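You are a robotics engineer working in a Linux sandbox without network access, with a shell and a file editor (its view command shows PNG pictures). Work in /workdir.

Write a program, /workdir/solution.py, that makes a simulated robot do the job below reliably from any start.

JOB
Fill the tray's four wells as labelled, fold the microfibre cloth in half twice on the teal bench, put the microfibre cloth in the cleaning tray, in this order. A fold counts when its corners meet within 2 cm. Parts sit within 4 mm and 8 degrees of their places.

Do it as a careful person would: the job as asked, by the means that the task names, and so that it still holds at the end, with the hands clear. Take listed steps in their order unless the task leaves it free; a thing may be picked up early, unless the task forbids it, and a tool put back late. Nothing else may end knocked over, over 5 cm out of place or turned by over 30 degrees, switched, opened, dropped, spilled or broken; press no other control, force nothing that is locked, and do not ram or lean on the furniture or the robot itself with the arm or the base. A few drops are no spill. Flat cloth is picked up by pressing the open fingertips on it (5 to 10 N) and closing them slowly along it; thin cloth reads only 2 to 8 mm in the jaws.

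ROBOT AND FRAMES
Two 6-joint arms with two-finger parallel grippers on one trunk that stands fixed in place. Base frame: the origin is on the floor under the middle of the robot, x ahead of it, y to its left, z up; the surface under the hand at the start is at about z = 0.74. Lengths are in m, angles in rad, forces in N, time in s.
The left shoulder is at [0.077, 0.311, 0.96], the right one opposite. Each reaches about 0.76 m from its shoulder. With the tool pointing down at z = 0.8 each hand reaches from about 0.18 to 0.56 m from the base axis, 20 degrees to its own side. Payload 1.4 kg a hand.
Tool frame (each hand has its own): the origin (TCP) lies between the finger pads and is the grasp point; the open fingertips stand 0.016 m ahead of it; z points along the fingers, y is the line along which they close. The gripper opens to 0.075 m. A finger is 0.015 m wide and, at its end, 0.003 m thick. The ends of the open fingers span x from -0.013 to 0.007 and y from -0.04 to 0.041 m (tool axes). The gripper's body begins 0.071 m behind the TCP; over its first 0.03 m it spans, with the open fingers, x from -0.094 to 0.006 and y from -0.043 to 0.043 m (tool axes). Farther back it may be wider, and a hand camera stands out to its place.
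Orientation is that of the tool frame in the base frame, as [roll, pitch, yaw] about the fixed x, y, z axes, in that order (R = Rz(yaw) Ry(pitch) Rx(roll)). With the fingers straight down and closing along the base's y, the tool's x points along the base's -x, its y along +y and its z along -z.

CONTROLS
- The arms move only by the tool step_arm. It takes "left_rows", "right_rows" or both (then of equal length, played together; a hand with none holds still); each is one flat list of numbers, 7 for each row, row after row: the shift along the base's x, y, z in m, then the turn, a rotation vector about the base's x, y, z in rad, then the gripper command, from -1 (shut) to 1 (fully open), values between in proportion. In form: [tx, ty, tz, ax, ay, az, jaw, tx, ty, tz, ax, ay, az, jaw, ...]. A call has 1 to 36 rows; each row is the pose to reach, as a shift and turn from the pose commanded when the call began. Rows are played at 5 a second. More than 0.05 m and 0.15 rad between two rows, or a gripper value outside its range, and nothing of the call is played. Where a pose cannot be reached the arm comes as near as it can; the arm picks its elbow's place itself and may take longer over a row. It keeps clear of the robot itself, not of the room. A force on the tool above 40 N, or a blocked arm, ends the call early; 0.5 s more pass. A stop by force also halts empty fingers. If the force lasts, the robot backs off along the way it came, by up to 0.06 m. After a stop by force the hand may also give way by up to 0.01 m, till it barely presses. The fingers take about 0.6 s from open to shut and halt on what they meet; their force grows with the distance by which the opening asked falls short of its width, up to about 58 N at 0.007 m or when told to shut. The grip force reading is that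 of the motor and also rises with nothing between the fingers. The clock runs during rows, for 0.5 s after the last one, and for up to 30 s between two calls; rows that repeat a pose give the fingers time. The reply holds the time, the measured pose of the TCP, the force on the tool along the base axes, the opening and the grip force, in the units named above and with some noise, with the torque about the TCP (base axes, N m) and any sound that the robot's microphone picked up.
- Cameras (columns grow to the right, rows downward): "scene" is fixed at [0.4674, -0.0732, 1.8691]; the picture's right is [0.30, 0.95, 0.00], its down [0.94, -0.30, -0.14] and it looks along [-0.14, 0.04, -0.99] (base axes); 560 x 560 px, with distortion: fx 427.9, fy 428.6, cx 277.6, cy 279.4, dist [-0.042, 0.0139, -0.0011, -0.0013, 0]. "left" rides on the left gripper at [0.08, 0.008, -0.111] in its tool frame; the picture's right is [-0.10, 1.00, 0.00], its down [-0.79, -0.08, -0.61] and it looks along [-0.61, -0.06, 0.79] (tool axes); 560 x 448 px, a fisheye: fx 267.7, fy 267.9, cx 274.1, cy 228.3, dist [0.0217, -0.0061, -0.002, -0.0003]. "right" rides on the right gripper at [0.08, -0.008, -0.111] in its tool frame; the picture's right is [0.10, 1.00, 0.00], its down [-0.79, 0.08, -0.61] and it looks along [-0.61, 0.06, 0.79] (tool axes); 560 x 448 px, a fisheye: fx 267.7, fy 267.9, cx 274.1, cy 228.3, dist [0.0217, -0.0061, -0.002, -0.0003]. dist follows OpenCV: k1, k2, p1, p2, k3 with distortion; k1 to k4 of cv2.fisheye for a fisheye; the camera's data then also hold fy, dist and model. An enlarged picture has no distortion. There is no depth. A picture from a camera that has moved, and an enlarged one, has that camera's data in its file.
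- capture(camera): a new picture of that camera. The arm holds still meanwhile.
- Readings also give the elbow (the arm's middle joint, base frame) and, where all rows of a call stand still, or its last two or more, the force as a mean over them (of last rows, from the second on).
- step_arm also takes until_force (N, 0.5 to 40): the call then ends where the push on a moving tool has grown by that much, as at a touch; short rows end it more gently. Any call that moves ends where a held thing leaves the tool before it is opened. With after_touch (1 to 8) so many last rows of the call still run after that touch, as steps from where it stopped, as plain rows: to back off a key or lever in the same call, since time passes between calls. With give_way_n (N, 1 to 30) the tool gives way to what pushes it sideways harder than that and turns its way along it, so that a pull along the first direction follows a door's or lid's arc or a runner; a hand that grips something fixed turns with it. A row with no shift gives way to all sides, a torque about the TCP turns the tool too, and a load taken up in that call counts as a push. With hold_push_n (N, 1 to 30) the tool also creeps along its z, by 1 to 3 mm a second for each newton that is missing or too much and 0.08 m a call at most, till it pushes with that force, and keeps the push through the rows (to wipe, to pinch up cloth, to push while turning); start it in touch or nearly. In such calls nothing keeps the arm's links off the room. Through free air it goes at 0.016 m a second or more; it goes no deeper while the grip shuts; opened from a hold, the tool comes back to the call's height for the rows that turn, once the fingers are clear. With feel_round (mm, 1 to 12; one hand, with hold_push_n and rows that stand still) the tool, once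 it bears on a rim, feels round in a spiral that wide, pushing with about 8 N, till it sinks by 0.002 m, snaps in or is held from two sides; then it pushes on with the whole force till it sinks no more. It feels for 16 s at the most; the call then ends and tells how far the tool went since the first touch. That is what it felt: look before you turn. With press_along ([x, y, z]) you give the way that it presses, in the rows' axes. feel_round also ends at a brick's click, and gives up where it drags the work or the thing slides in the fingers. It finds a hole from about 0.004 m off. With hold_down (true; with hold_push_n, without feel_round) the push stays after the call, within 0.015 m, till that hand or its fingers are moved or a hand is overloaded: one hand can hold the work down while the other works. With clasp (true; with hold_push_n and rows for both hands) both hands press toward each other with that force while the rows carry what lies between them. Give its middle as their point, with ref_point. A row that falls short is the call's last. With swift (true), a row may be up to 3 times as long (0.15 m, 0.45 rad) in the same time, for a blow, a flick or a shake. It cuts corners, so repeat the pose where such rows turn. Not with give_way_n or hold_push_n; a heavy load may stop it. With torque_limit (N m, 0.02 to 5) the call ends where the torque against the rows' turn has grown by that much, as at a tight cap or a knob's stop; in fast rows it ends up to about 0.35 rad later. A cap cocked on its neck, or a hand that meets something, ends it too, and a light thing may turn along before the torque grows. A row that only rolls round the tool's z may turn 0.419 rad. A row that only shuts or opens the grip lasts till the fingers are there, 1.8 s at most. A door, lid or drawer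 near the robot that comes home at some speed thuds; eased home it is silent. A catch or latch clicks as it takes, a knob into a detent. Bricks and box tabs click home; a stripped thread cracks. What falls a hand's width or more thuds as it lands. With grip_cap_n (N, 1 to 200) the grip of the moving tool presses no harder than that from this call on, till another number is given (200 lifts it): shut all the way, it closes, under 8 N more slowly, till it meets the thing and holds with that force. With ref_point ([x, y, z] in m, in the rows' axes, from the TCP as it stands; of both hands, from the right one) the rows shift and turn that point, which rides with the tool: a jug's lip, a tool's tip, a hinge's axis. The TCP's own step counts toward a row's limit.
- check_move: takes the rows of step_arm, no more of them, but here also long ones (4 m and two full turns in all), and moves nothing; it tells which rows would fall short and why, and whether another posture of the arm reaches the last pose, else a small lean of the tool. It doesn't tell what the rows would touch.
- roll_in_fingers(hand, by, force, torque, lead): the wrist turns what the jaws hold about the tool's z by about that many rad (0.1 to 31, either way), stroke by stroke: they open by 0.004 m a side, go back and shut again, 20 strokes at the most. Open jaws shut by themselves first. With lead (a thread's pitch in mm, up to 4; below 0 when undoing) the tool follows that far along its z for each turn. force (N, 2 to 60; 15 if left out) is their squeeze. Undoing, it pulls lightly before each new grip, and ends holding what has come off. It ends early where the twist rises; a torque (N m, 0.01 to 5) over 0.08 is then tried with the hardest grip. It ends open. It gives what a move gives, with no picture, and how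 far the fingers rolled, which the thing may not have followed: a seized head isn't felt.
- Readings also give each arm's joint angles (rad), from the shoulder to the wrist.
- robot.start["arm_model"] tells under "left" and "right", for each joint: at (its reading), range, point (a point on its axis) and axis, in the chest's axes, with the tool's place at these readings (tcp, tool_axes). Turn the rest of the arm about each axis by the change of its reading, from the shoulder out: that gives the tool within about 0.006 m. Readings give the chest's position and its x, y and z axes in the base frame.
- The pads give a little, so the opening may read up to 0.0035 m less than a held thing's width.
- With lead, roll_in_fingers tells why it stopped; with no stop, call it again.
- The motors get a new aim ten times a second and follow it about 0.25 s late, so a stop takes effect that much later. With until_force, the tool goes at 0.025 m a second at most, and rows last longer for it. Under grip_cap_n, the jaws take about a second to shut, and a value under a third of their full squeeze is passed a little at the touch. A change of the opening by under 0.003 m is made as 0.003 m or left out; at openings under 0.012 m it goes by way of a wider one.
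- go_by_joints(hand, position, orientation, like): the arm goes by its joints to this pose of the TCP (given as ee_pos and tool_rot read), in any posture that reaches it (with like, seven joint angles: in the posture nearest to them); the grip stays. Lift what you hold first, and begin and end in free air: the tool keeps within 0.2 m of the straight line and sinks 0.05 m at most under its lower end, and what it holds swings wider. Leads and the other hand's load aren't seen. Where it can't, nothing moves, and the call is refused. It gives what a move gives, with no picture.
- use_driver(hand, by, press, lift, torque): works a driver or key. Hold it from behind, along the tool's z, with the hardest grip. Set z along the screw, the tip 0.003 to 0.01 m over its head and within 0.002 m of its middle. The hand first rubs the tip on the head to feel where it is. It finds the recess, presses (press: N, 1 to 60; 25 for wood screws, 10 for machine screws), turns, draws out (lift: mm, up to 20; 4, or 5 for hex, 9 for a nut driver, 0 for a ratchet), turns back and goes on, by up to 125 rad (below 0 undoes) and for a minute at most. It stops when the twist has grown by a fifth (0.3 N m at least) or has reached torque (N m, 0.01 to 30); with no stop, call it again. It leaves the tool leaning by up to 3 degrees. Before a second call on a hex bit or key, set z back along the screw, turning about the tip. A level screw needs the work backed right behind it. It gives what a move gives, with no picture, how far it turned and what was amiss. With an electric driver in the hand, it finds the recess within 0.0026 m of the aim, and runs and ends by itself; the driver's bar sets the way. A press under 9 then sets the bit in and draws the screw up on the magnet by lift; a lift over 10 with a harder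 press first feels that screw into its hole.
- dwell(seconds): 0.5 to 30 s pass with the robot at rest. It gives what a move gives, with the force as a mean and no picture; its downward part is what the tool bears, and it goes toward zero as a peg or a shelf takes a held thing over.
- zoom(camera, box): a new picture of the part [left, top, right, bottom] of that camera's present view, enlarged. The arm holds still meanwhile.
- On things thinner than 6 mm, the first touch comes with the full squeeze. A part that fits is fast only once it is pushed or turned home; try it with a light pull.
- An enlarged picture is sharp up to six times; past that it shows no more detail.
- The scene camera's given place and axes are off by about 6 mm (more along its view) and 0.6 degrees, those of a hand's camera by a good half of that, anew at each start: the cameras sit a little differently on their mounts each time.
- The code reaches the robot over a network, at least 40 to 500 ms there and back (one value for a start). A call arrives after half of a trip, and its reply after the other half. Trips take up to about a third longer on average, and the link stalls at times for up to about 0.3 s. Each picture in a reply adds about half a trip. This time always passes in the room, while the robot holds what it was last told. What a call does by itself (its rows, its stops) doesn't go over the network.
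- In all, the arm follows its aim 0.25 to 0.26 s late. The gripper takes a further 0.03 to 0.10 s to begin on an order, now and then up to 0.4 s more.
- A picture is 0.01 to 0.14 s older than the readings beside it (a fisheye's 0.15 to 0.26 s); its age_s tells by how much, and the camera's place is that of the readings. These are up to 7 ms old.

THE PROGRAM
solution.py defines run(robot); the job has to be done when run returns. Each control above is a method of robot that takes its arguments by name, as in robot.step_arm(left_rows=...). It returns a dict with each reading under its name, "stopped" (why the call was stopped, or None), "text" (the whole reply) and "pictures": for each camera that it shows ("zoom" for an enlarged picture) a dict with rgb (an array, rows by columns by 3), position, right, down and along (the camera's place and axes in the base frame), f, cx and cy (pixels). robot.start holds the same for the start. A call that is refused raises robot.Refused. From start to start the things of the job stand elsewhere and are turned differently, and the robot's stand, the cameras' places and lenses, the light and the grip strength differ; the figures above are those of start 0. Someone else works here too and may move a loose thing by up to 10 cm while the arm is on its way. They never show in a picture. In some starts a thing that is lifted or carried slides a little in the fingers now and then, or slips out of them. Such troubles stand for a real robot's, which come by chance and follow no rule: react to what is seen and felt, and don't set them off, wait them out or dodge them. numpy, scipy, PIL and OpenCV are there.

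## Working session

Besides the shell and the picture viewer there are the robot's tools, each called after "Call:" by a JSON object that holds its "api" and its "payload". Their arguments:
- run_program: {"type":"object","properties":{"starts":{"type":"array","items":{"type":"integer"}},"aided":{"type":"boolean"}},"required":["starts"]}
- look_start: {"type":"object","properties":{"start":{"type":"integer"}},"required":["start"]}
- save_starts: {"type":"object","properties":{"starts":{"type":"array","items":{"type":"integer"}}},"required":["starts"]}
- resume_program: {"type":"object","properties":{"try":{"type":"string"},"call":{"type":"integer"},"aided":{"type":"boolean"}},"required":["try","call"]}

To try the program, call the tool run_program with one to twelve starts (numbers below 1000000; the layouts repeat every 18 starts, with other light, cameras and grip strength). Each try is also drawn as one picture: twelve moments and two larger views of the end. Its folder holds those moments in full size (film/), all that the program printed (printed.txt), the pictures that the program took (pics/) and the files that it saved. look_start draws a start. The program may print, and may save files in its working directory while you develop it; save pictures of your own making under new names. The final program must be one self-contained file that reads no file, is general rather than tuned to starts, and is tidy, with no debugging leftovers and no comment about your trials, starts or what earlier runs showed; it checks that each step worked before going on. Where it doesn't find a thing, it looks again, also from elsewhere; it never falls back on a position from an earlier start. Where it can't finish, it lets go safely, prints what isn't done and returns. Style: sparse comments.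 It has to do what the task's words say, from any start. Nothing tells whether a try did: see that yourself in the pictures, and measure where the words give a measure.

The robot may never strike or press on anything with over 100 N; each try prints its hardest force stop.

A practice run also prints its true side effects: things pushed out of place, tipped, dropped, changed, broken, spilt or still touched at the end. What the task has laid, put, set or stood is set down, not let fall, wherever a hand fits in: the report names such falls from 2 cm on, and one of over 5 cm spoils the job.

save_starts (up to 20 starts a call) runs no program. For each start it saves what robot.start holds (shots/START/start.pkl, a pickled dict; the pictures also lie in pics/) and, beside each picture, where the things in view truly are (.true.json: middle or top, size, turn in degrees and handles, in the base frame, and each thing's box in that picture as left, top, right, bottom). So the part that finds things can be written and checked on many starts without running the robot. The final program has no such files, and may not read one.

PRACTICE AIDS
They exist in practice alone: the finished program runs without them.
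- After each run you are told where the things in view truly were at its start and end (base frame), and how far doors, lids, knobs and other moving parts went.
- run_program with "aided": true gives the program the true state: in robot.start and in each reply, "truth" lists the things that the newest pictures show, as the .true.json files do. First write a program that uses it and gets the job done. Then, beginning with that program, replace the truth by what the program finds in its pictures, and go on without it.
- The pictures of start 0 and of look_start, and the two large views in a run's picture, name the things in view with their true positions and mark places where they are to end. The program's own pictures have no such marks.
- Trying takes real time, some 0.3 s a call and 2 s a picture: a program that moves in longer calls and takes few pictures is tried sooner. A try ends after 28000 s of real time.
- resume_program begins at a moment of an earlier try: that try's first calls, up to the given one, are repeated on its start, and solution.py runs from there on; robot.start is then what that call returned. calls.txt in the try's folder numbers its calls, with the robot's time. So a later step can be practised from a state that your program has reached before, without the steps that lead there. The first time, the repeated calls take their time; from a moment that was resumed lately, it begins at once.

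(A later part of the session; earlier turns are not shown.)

```bash
cd /workdir && cat src/30_arm.py
```

```text
# ---------------------------------------------------------------- arms

# An arm's errors: joint offsets, sag under load and backlash, the camera's seat, and the
# tool's shift in the middle of its work space, where the readings are nearly right.
ERROR_MEAN = np.r_[0, -0.005, 0, 0, 0, 0, 0, 0.0007, 0, 0.0073, 0.007, 0,
                   -0.003, -0.0017, -0.0004, -0.0008, -0.003, -0.0018, np.zeros(9)]
ERROR_SPREAD = np.r_[0.008, 0.01, 0.01, 0.065, 0.05, 0.06, 1e-5, 0.0005, 0.0007, 0.003, 0.005, 0.003,
                     np.full(6, 0.001), np.full(3, 0.0006), np.full(3, 0.005), np.full(3, 0.0012)]
SCENE_SPREAD = np.array([0.006, 0.006, 0.012, 0.01, 0.01, 0.01])
WOBBLE = np.diag(np.repeat([0.0006, 0.0025], 3) ** 2)
FRICTION = np.array([0.008, 0.024, 0.021, 0.021, 0.019, 0.015])
STIFFNESS = np.array([80.0, 80.0, 80.0, 10.0, 10.0, 10.0])
FINGER_APEX = np.array([0.0058, 0.0395, 0.0160])


class Arm:
    def __init__(self, name, start):
        self.name, self.side = name, 1 if name == 'left' else -1
        self.chain = Chain(start['arm_model'][name], np.array(start['chest position']))
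        self.shoulder = self.chain.points[0]
        self.read(start)
        middle = self.chain.solve(np.array([0.4, 0.3 * self.side, 0.85]), DOWN, self.q)[0]
        self.middle = middle, np.array([np.ones(6), self.chain.load(middle), np.zeros(6)])
        self.fixes = []
        self.adopt(ERROR_MEAN)
        self.aim, self.jaw = self.q.copy(), self.opening
        self.way, self.droop = np.zeros(6), np.zeros(6)
        self.plain = View(start['pictures'][name])
        p, R = self.chain.pose(self.q)
        self.mount = R.T @ (self.plain.p - p), R.T @ self.plain.R

    def read(self, reply):
        p = np.array(reply[self.name + '_ee_pos'])
        R = Rotation.from_euler('xyz', reply[self.name + '_tool_rot']).as_matrix()
        q = np.array(reply[self.name + '_joint angles'])[JOINTS]
        exact, miss = self.chain.solve(p, R, q)
        self.q = exact if miss < 1e-3 and np.abs(exact - q).max() < 0.01 else q
        self.opening = reply[self.name + '_opening']
        self.grip = reply[self.name + '_grasp_force']
        self.force = np.array(reply[self.name + '_ft_force'])

    def adopt(self, errors):
        self.errors, self.shift = errors, np.zeros(3)
        p, _, self.middle_gradient = self.model(*self.middle)
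        self.shift = self.chain.pose(self.middle[0])[0] - p + errors[24:]

    def terms(self):
        return np.array([np.ones(6), self.chain.load(self.q), np.tanh((self.aim - self.q - self.droop) / 0.005)])

    def model(self, q, terms):
        """The tool's true pose at these readings, and its gradient by the joints' errors."""
        p, R, points, axes = self.chain.frames(q + (terms * self.errors[:18].reshape(3, 6)).sum(0))
        J = np.vstack([np.cross(axes, p - points).T, axes.T])
        return p + self.shift, R, np.hstack([J * term for term in terms])

    def pose(self):
        return self.model(self.q, self.terms())[:2]

    def state(self):
        return (*self.pose(), self.jaw)

    def camera(self, p, R):
        return p + R @ (self.mount[0] + self.errors[18:21]), R @ rot(self.errors[21:24]) @ self.mount[1]

    def view_from(self, p, R):
        self.plain.p, self.plain.R = self.camera(p, R)
        return self.plain

    def joints(self, p, R, near=None):
        """Readings at which the tool truly has this pose, or None."""
        if near is None:
            swing = self.side * -bearing(p - self.shoulder)
            roll = wrap(yaw_tilt(R)[0] - bearing(p - self.shoulder))
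            near = np.array([swing, 0.8, 1.2, 1.0, 1.57, self.side * roll])
        q, miss = self.chain.solve(p - self.shift, R, near + self.errors[:6])
        q = q - self.errors[:6] - self.errors[6:12] * self.chain.load(q)
        room = np.minimum(q - self.chain.limits[:, 0], self.chain.limits[:, 1] - q)
        return q if miss < 5e-4 and room.min() > 0.02 and q[2] > 0.38 else None

    def misfit(self, fix):
        """How far a camera fix lies from the error model, and the model's gradient."""
        p, R, J = self.model(fix['q'], fix['terms'])
        J[:3] -= self.middle_gradient[:3]
        cp, cR = self.camera(p, R)
        turn = fix['pose'][1] @ cR.T
        miss = np.r_[fix['pose'][0] + turn @ (p - cp) - p, rotvec(turn)]
        seat = np.block([[R, skew(cp - p) @ R], [np.zeros((3, 3)), R]])
        return miss, np.hstack([J, seat, np.eye(6)[:, :3]])

    def strain(self, force):
        """The lead of the joints that makes the tool push with this force."""
        p, _, points, axes = self.chain.frames(self.q)
        return np.cross(axes, p - points) @ force / STIFFNESS

    def aims(self, path):
        """Joint aims for a path: each joint is led by its friction."""
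        q, way, out = self.q, np.clip((self.aim - self.q - self.droop) / FRICTION, -1, 1), []
        for p, R, jaw in path:
            target = self.joints(p, R, q)
            if target is None:
                raise OutOfReach(f'the {self.name} hand cannot reach {np.round(p, 2)}')
            step = target - q
            way = np.where(np.abs(step) > 0.0015, np.sign(step), way)
            aim = target + self.droop + way * (FRICTION - self.errors[12:18])
            out.append((np.clip(aim, self.chain.limits[:, 0] + 0.002, self.chain.limits[:, 1] - 0.002), jaw))
            q = target
        return out


def finger_shift(view, mount):
    """Shift and roll of the camera's seat that put the open fingertips where they are seen."""
    p, R = mount
    centre = FINGER_APEX * [1, 0, 1]
    across = np.array([0.0, 1.0, 0.0])
    sight = unit((centre - p) * [1, 0, 1])
    back = np.cross(across, sight)
    back *= -np.sign(back[2])
    view.p, view.R = p, R
    span, found = np.arange(-0.012, 0.012, 0.0001), []
    grey = cv2.GaussianBlur(view.rgb.astype(np.float32).mean(2), (0, 0), 0.6)
    for side in (-1, 1):
        grid = centre + (side * FINGER_APEX[1] + span)[None, :, None] * across + span[:, None, None] * back
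        patch = sample(grey, view.project(grid))
        dark, light = np.percentile(patch[-30:], 10), np.median(patch[:120])
        labels = ndimage.label(patch < (dark + light) / 2)[0]
        finger = labels == np.bincount(labels[-1], minlength=2)[1:].argmax() + 1
        rows = np.nonzero(finger.sum(1) >= 10)[0]
        if light < 1.5 * dark + 8 or len(rows) < 50 or rows[0] < 30:
            return None
        y, x = np.nonzero(finger[rows[0]:rows[0] + 30])
        if not 700 < len(x) < 1500:
            return None
        found.append([side * FINGER_APEX[1] + span[0] + 0.0001 * x.mean(), span[0] + 0.0001 * (rows[0] + y.mean())])
    (y0, h0), (y1, h1) = found
    scale = 2 * FINGER_APEX[1] / (y1 - y0)
    seen = centre + (y0 + y1) / 2 * across + ((h0 + h1) / 2 - 0.0017) * back
    roll = rot(np.cross(unit((y1 - y0) * across + (h1 - h0) * back), across))
    return np.r_[centre - scale * roll @ (seen - p) - p, rotvec(roll)]


class Rig:
    """The robot, moved and read in true poses."""

    def __init__(self, robot):
        self.robot = robot
        self.left, self.right = self.arms = [Arm(name, robot.start) for name in ('left', 'right')]
        self.scene = View(robot.start['pictures']['scene'])
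        self.map = SpeckMap(self.scene)
        self.calibrated = False

    @staticmethod
    def _steps(aims):
        """Rows of joint aims, split until each is short enough for the robot."""
        def split(a, b):
            for arm in aims:
                (p0, R0), (p1, R1) = arm.chain.pose(a[arm][0]), arm.chain.pose(b[arm][0])
                if norm(p1 - p0) > 0.047 or norm(rotvec(R1 @ R0.T)) > 0.143:
                    middle = {arm: ((a[arm][0] + b[arm][0]) / 2, b[arm][1]) for arm in aims}
                    return split(a, middle) + split(middle, b)
            return [b]

        steps = [{arm: (arm.aim, arm.jaw) for arm in aims}]
        for i in range(max(len(a) for a in aims.values())):
            steps += split(steps[-1], {arm: a[min(i, len(a) - 1)] for arm, a in aims.items()})
        return steps[1:]

    @staticmethod
    def _rows(steps):
        rows = {}
        for arm in steps[0]:
            p0, R0 = arm.chain.pose(arm.aim)
            poses = [(*arm.chain.pose(step[arm][0]), step[arm][1]) for step in steps]
            rows[arm.name + '_rows'] = [float(v) for p, R, jaw in poses for v in
                                        (*(p - p0), *rotvec(R @ R0.T), np.clip(2 * jaw / OPEN - 1, -1, 1))]
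        return rows

    def send(self, aims, free=True, **options):
        """Play joint aims; returns why the robot stopped, if it did."""
        steps = self._steps(aims)
        for chunk in np.array_split(np.array(steps), -(-len(steps) // 36)):
            reply = self.robot.step_arm(**self._rows(chunk), **options)
            stop = reply['stopped']
            short = dict(re.findall(r'(left|right) hand out of reach[^:]*: rows? (\d+)', reply['text']))
            for arm in self.arms:
                before = arm.q
                arm.read(reply)
                if arm in aims and short and not stop:
                    arm.aim, arm.jaw = chunk[min(map(int, short.values())) - 1][arm]
                    if arm.name in short:
                        arm.aim = arm.q + arm.droop + np.clip(arm.aim - arm.q - arm.droop, -FRICTION, FRICTION)
                elif arm in aims:
                    self._track(arm, before, [step[arm] for step in chunk], stop, free and not options)
                elif stop and 'measured one' in stop and f'{arm.name} hand' in stop:
                    arm.aim = arm.q.copy()
            if stop or short:
                return stop or 'out of reach'
        return None

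    @staticmethod
    def _track(arm, before, steps, stop, free):
        """Keep account of the commanded joints and of how far the arm droops below them."""
        start, (arm.aim, arm.jaw) = arm.aim, steps[-1]
        if stop and "row's line" in stop:
            here = arm.chain.pose(arm.q)[0]
            ends = [start] + [step[0] for step in steps]
            dense = [a + (b - a) * s for a, b in zip(ends, ends[1:]) for s in np.linspace(0, 1, 10)]
            arm.aim = min(dense, key=lambda q: norm(arm.chain.pose(q)[0] - here))
        elif stop:
            arm.aim = arm.q.copy()
        elif free:
            lag = arm.aim - arm.q - arm.droop
            last_step = steps[-1][0] - ([start] + [s[0] for s in steps if np.any(s[0] != steps[-1][0])])[-1]
            led = (np.abs(arm.q - before) > 0.003) & (lag * last_step > 0) & (np.abs(lag) > 0.4 * FRICTION)
            arm.droop += np.where(led | (np.abs(lag) > FRICTION), 0.7 * (lag - np.sign(lag) * FRICTION), 0)
        if stop:
            arm.jaw = arm.opening if steps[-1][1] > arm.opening else max(steps[-1][1], 0.0)

    def play(self, paths, rest=1, **options):
        aims = {}
        for arm, path in paths.items():
            before = path[-2] if len(path) > 1 else arm.state()
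            ease = [line(before, path[-1], 1, 1, 10)[i] for i in (5, 8, 9)]
            far = norm(path[-1][0] - before[0]) > 0.008 or norm(rotvec(path[-1][1] @ before[1].T)) > 0.03
            aims[arm] = arm.aims(path[:-1] + ease if far else path)
        count = max(len(a) for a in aims.values()) + rest
        return self.send({arm: a + a[-1:] * (count - len(a)) for arm, a in aims.items()}, **options)

    def move(self, arm, p=None, R=None, jaw=None, step=0.025, **options):
        now = arm.state()
        goal = [a if b is None else b for a, b in zip(now, (p, R, jaw))]
        return self.play({arm: line(now, goal, step)}, **options)

    def settle(self, goals, within=0.001, tries=4):
        """Nudge hands onto their poses."""
        for _ in range(tries):
            off = {arm: goal for arm, goal in goals.items() if norm(arm.pose()[0] - goal[0]) > within
                   or norm(rotvec(goal[1] @ arm.pose()[1].T)) > 8 * within}
            if not off:
                return
            self.play({arm: [(*goal[:2], arm.jaw)] for arm, goal in off.items()})

    def swing(self, goals):
        """Go by the joints through free air."""
        aims = {}
        for arm, (p, R, jaw) in goals.items():
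            q = arm.joints(p, R)
            if q is None:
                raise OutOfReach(f'the {arm.name} hand cannot reach {np.round(p, 2)}')
            q = q + arm.droop + np.sign(q - arm.q) * FRICTION
            n = max(2, int(np.abs(q - arm.aim).max() / 0.085) + 2)
            shares = np.sin(np.linspace(0, np.pi / 2, n + 1)[1:]) * 0.5 + np.arange(1, n + 1) / n * 0.5
            aims[arm] = [(arm.aim + (q - arm.aim) * s, jaw) for s in (*shares, 1, 1)]
        return self.send(aims)

    def grip(self, jaws, rows=3, rest=2, **options):
        return self.send({arm: [(arm.aim, arm.jaw + (jaw - arm.jaw) * min(1, k / rows)) for k in range(1, rows + rest + 1)]
                          for arm, jaw in jaws.items()}, **options)

    def overhead(self, points=None):
        """The scene camera's picture, or the part of it round some points."""
        if points is None:
            view = View(self.robot.capture(camera='scene')['pictures']['scene'])
        else:
            view = View(self.robot.zoom(camera='scene', box=self.scene.box(points))['pictures']['zoom'])
        view.p, view.R = self.map.p, self.map.R
        return view

    def look(self, arm, points=None, learn=True):
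        """A hand camera's picture, whole (which can also refine the arm's model) or round some points."""
        if points is None:
            view = View(self.robot.capture(camera=arm.name)['pictures'][arm.name])
        else:
            box = arm.view_from(*arm.pose()).box(points)
            view = View(self.robot.zoom(camera=arm.name, box=box)['pictures']['zoom'])
        view.p, view.R = arm.camera(*arm.pose())
        if points is None and learn:
            spread = (0.004, 0.015) if len(arm.fixes) > 2 else (0.006, 0.06)
            found = self.map.locate(view, arm.pose()[0], *spread)
            if found:
                arm.fixes.append(dict(q=arm.q, terms=arm.terms(), pose=found[0], C=found[1], follows=found[2],
                                      pivot=arm.pose()[0]))
                del arm.fixes[14:-30]
                self.fit([arm])
                view.p, view.R = arm.camera(*arm.pose())
        view.hand = (*arm.pose(), arm.opening)
        return view

    def fit(self, arms):
        """Fit the arms' errors to their fixes; until calibrated, the scene camera's pose too."""
        size = len(ERROR_MEAN)
        spread = np.r_[np.tile(ERROR_SPREAD, len(arms)), SCENE_SPREAD * (1e-4 if self.calibrated else 1)]
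        scene = np.zeros(6)
        for _ in range(2 if self.calibrated else 4):
            H = np.diag(spread ** -2.0)
            g = -H @ np.concatenate([arm.errors - ERROR_MEAN for arm in arms] + [scene])
            for i, arm in enumerate(arms):
                for fix in arm.fixes:
                    miss, J = arm.misfit(fix)
                    miss = miss + fix['follows'] @ scene
                    A = np.zeros((6, len(spread)))
                    A[:, i * size:(i + 1) * size], A[:, -6:] = J, -fix['follows']
                    W = np.linalg.inv(fix['C'] + WOBBLE)
                    if self.calibrated:
                        W /= max(1.0, miss @ W @ miss / 15)
                    H, g = H + A.T @ W @ A, g + A.T @ W @ miss
            step = np.linalg.solve(H, g)
            for i, arm in enumerate(arms):
                arm.adopt(arm.errors + step[i * size:(i + 1) * size])
            scene = scene + step[-6:]
        return scene

    def park(self, *arms):
        self.rise(*arms)
        self.swing({arm: (np.array([0.13, 0.57 * arm.side, 1.0]), tool(1.2 * arm.side, 0.3), arm.jaw) for arm in arms})

    def rise(self, *arms, height=0.93):
        """Lift hands straight up, drawing in and leaning out as far as the reach needs."""
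        paths = {}
        for arm in arms:
            path = [arm.state()]
            while path[-1][0][2] < height - 0.005:
                p, R, jaw = path[-1]
                out = unit(at(p - arm.shoulder, 0))
                ways = [(p + 0.02 * UP - pull * out, rot(lean * np.cross(out, UP)) @ R, jaw)
                        for pull, lean in ((0, 0), (0, 0.04), (0.01, 0.06), (0.025, 0.08), (-0.01, -0.06))]
                way = next((w for w in ways if arm.joints(w[0], w[1]) is not None), None)
                if way is None:
                    break
                path.append(way)
            if len(path) > 1:
                paths[arm] = path[1:]
        if paths:
            self.play(paths, rest=0)

    def survey(self):
        """Add the bench's specks within reach to the map."""
        self.scene = whole = self.overhead()
        bench = teal(whole.rgb)
        half = 0.21 * whole.f[0] / (whole.p[2] - BENCH)
        pixels = np.argwhere(bench)[::37, ::-1]
        places = whole.ground(pixels)
        pixels = pixels[(places[:, 0] < 0.9) & (np.abs(places[:, 1]) < 0.58)]
        total = len(pixels)
        while len(pixels) > 0.04 * total:
            centres = np.clip(pixels[::7], half, np.array(bench.shape[::-1]) - 1 - half)
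            covered = np.abs(pixels[None] - centres[:, None]).max(2) < half - 2
            best = covered.sum(1).argmax()
            if not covered[best].any():
                break
            box = [int(v) for v in np.r_[centres[best] - half, centres[best] + half]]
            self.map.add(View(self.robot.zoom(camera='scene', box=box)['pictures']['zoom']))
            pixels = pixels[~covered[best]]

    def calibrate(self):
        """Find the arms' joint errors, the cameras' seats and the scene camera's true pose."""
        self.park(*self.arms)
        self.survey()
        seats = {arm: [] for arm in self.arms}
        stations = [(0.40, 0.33, 0.93, -0.5, 0.25), (0.55, 0.27, 0.92, 0.1, 0.55), (0.47, 0.15, 0.91, 0.5, 0.35),
                    (0.44, 0.17, 0.90, -0.9, 0.15), (0.34, 0.19, 0.91, 0.0, 0.05), (0.50, 0.20, 0.90, -0.2, 0.35),
                    (0.48, 0.28, 0.91, -0.7, 0.35), (0.38, 0.22, 0.92, 0.3, 0.2)]
        for n, (x, y, z, yaw, tilt) in enumerate(stations):
            if n >= 5 and all(len(arm.fixes) >= 4 and len(seats[arm]) >= 2 for arm in self.arms):
                break
            self.swing({arm: (np.array([x, y * arm.side, z]), tool(yaw * arm.side, tilt), OPEN) for arm in self.arms})
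            for arm in self.arms:
                self.look(arm)
                if len(seats[arm]) < 3:
                    p, R = arm.pose()
                    seat = finger_shift(self.look(arm, p + np.array([[0, 0.052, TIP], [0, -0.052, TIP]]) @ R.T), arm.mount)
                    if seat is not None:
                        seats[arm].append(seat)
        for arm in self.arms:
            if len(arm.fixes) < 3:
                raise Trouble(f'the {arm.name} camera does not find the bench')
            if seats[arm]:
                seat = np.median(seats[arm], axis=0)
                arm.mount = arm.mount[0] + seat[:3], rot(seat[3:]) @ arm.mount[1]
        scene = self.fit(self.arms)
        self.map.place(*moved(self.map.p, self.map.R, scene, self.map.p))
        self.scene.p, self.scene.R = self.map.p, self.map.R
        for arm in self.arms:
            for fix in arm.fixes:
                fix['pose'] = moved(*fix['pose'], fix['follows'] @ scene, fix['pivot'])
        self.calibrated = True
```

```bash
cd /workdir && cat src/60_sheet.py src/70_fold.py harness.py build.sh sum.sh; wc -l exp.py exp2.py
```

```text
# ---------------------------------------------------------------- seeing the cloth

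def yellow(rgb):
    r, g, b = channels(rgb)
    return (b < 0.7 * g) & (g > 0.66 * r) & (g < 1.04 * r) & (r > 35)


def cloth_mask(view):
    mask = ndimage.binary_opening(yellow(view.rgb))
    labels, count = ndimage.label(mask)
    if not count:
        return mask
    return ndimage.binary_fill_holes(labels == np.bincount(labels.ravel())[1:].argmax() + 1)


def outline(view, z=BENCH + 0.001):
    """The cloth's outline on the bench, counter-clockwise, or None."""
    mask = cloth_mask(view)
    if mask.sum() < 200:
        return None
    fine = cv2.resize(cv2.GaussianBlur(mask.astype(np.float32), (0, 0), 0.6), None, fx=2, fy=2) > 0.4
    contour = max(cv2.findContours(fine.astype(np.uint8), cv2.RETR_EXTERNAL, cv2.CHAIN_APPROX_NONE)[0], key=len)
    points = view.ground(contour[:, 0] / 2 - 0.25, z)
    return points if cv2.contourArea(points[:, :2].astype(np.float32), True) > 0 else points[::-1]


def sharp_corner(points, outward):
    """The outline's corner that sticks out farthest in a direction."""
    i = np.argmax(points @ outward)
    ring = np.roll(points, -i, 0)
    lines = []
    for side in (ring[:len(ring) // 2], ring[:len(ring) // 2:-1]):
        reach = np.maximum.accumulate(norm(side - ring[0]))
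        near = side[(reach > 0.003) & (reach < 0.016), :2]
        if len(near) < 5:
            return ring[0]
        lines.append((near.mean(0), np.linalg.svd(near - near.mean(0), full_matrices=False)[2][0]))
    (a, u), (b, v) = lines
    M = np.array([u, -v]).T
    if abs(np.linalg.det(M)) < 0.5:
        return ring[0]
    corner = at(a + u * np.linalg.solve(M, b - a)[0], ring[0, 2])
    return corner if norm(corner - ring[0]) < 0.005 else ring[0]


def quad(points, ahead=0.0):
    """Corners near left, near right, far right and far left, as seen along the heading ahead."""
    turn = np.radians(cv2.minAreaRect(points[:, :2].astype(np.float32) * 1000)[2])
    turn = ahead + wrap(4 * (turn - ahead)) / 4
    return np.array([sharp_corner(points, heading(turn + k * np.pi / 4)) for k in (3, 5, 7, 1)])


# ---------------------------------------------------------------- handling the cloth

LAYER = 0.0013


def left_of(ahead):
    return heading(ahead + np.pi / 2)


def toe(R):
    """From the TCP to the fingertips' lowest point."""
    return R @ [np.clip(0.0015 - 0.08 * R[2, 0], -0.004, 0.007), 0.0, 0.0155]


def bear_down(rig, poses, force, rest=2):
    """Bring hands down onto poses and push there; returns the aims that do so."""
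    aims = {}
    for arm, (p, R) in poses.items():
        steps = arm.aims(line(arm.state(), (p, R, arm.jaw), 0.006))
        (last, jaw), push = steps[-1], arm.strain(-force * UP)
        aims[arm] = steps + [(last + push * min(1, k / 3), jaw) for k in range(1, 4 + rest)]
    rig.send(aims, free=False)
    return {arm: steps[-1][0] for arm, steps in aims.items()}


def land(rig, spots, jaw, force):
    """Press the fingertips on spots, given with the hands' rotations."""
    poses = {arm: (spot - toe(R), R) for arm, (spot, R) in spots.items()}
    rig.play({arm: route([arm.state(), (p + 0.03 * UP, R, jaw)]) + line((p + 0.03 * UP, R, jaw), (p + 0.007 * UP, R, jaw), 0.008)
              for arm, (p, R) in poses.items()})
    rig.settle({arm: (p + 0.006 * UP, R) for arm, (p, R) in poses.items()}, 0.0015, 2)
    return bear_down(rig, poses, force)


def gather(rig, aims, rows=10):
    """Close the fingers slowly while they push; a stop drops the push, so it is put back."""
    for _ in range(4):
        stop = rig.send({arm: [(aim, arm.opening)] + [(aim, arm.opening * max(0, 1 - k / rows)) for k in range(1, rows + 4)]
                         for arm, aim in aims.items()}, free=False)
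        if not stop:
            return
        rows = 4


class Grip:
    """Hands on one edge of the cloth, moved as one."""

    def __init__(self, rig, arms, ahead):
        self.rig = rig
        poses = {arm: arm.pose() for arm in arms}
        middle = np.mean([p + toe(R) for p, R in poses.values()], axis=0)
        back = rot(-ahead * UP)
        self.seats = {arm: (back @ (p - middle), back @ R) for arm, (p, R) in poses.items()}
        self.station = np.r_[middle, ahead, 0.0]

    def poses(self, station):
        """A station is the fingertips' middle, the cloth's heading and the fingers' lean along it."""
        turn = rot(station[3] * UP) @ rot([0, -station[4], 0])
        return {arm: (station[:3] + turn @ p, turn @ R) for arm, (p, R) in self.seats.items()}

    def reaches(self, station):
        return all(arm.joints(p + 0.006 * unit(p - arm.shoulder), R) is not None
                   for arm, (p, R) in self.poses(station).items())

    def carry(self, stations, step=0.02, rest=1):
        """Go through stations, leaning more where the reach needs it."""
        rows = [self.station]
        for goal in stations:
            change = goal - rows[-1]
            count = int(max(norm(change[:3]) / step, np.abs(change[3:]).max() / 0.07)) + 1
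            rows += list(rows[-1] + change * np.arange(1, count + 1)[:, None] / count)
        rows = np.array(rows[1:])
        for row in rows:
            while not self.reaches(row) and row[4] < 1.1:
                row[4] += 0.05
        apart = np.abs(np.arange(len(rows))[:, None] - np.arange(len(rows)))
        rows[:, 4] = (rows[:, 4] - 0.07 * apart).max(1)
        stop = self.rig.play({arm: [(*self.poses(row)[arm], arm.jaw) for row in rows] for arm in self.seats}, rest)
        self.station = rows[-1]
        return stop
import pickle, numpy as np, time, traceback, os, glob
np.set_printoptions(precision=4,suppress=True,linewidth=200)
def say(*a):
    with open('dev.txt','a') as f: print(*a,file=f)
class Spy:
    def __init__(s,r): s.r=r; s.start=r.start; s.Refused=r.Refused; s.n=0; s.truth={}; s.t=0; s.keep(r.start)
    def keep(s,x):
        for t in x.get('truth',[]) or []: s.truth[t['name']]=t
        s.t=x.get('t',s.t)
    def __getattr__(s,name):
        if name.startswith('__'): raise AttributeError(name)
        f=getattr(s.r,name)
        def g(**k):
            x=f(**k); s.n+=1; s.keep(x); s.last=x
            extra=[l for l in x['text'].split('\n') if not l.startswith(('t:','left_','right_','chest','left joints','right joints','taken','every row')) and 'times;' not in l and not l.startswith('stops so far')]
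            if extra: say(f'   [{s.n} {name} t={s.t}]',extra)
            return x
        return g
def checkpoint(obj,rig,tag):
    r=rig.robot; rig.robot=None
    pickle.dump(obj,open(f'cp_{tag}.pkl','wb')); rig.robot=r
    say('CHECKPOINT',tag,'call',r.n,'t',r.t)
def restore(robot,path):
    obj=pickle.load(open('/workdir/runs/'+path,'rb')); rig=getattr(obj,'rig',obj); rig.robot=Spy(robot)
    return obj
def save(view,name):
    import cv2
    cv2.imwrite(name+'.png',view.rgb[...,::-1])
def st(arm,tag=''):
    from core import yaw_tilt
    p,R=arm.pose()
    say(f'{tag} {arm.name[0]} p',p,'yt',np.round(np.degrees(yaw_tilt(R)),1),'roll %.1f'%np.degrees(R[2,1]),'F',arm.force,'open %.1f g %.1f'%(arm.opening*1e3,arm.grip),'lag',np.round((arm.aim-arm.q)*1e3))
def corners(rig): return np.array(rig.robot.truth['microfibre cloth']['own_corners'])
#!/bin/bash
cd /workdir
cat src/[1-8]*.py > core.py
#!/bin/bash
for r in $(ls -d /workdir/runs/* | tail -$1); do echo "== $(basename $r)"; grep -E "${2:-FOLD1|slip|^hang|^laid|^END|step_arm|OutOfReach:|Trouble:|Error}" $r/dev.txt | cut -c1-${W:-150}; done
  506 exp.py
  225 exp2.py
  731 total
```

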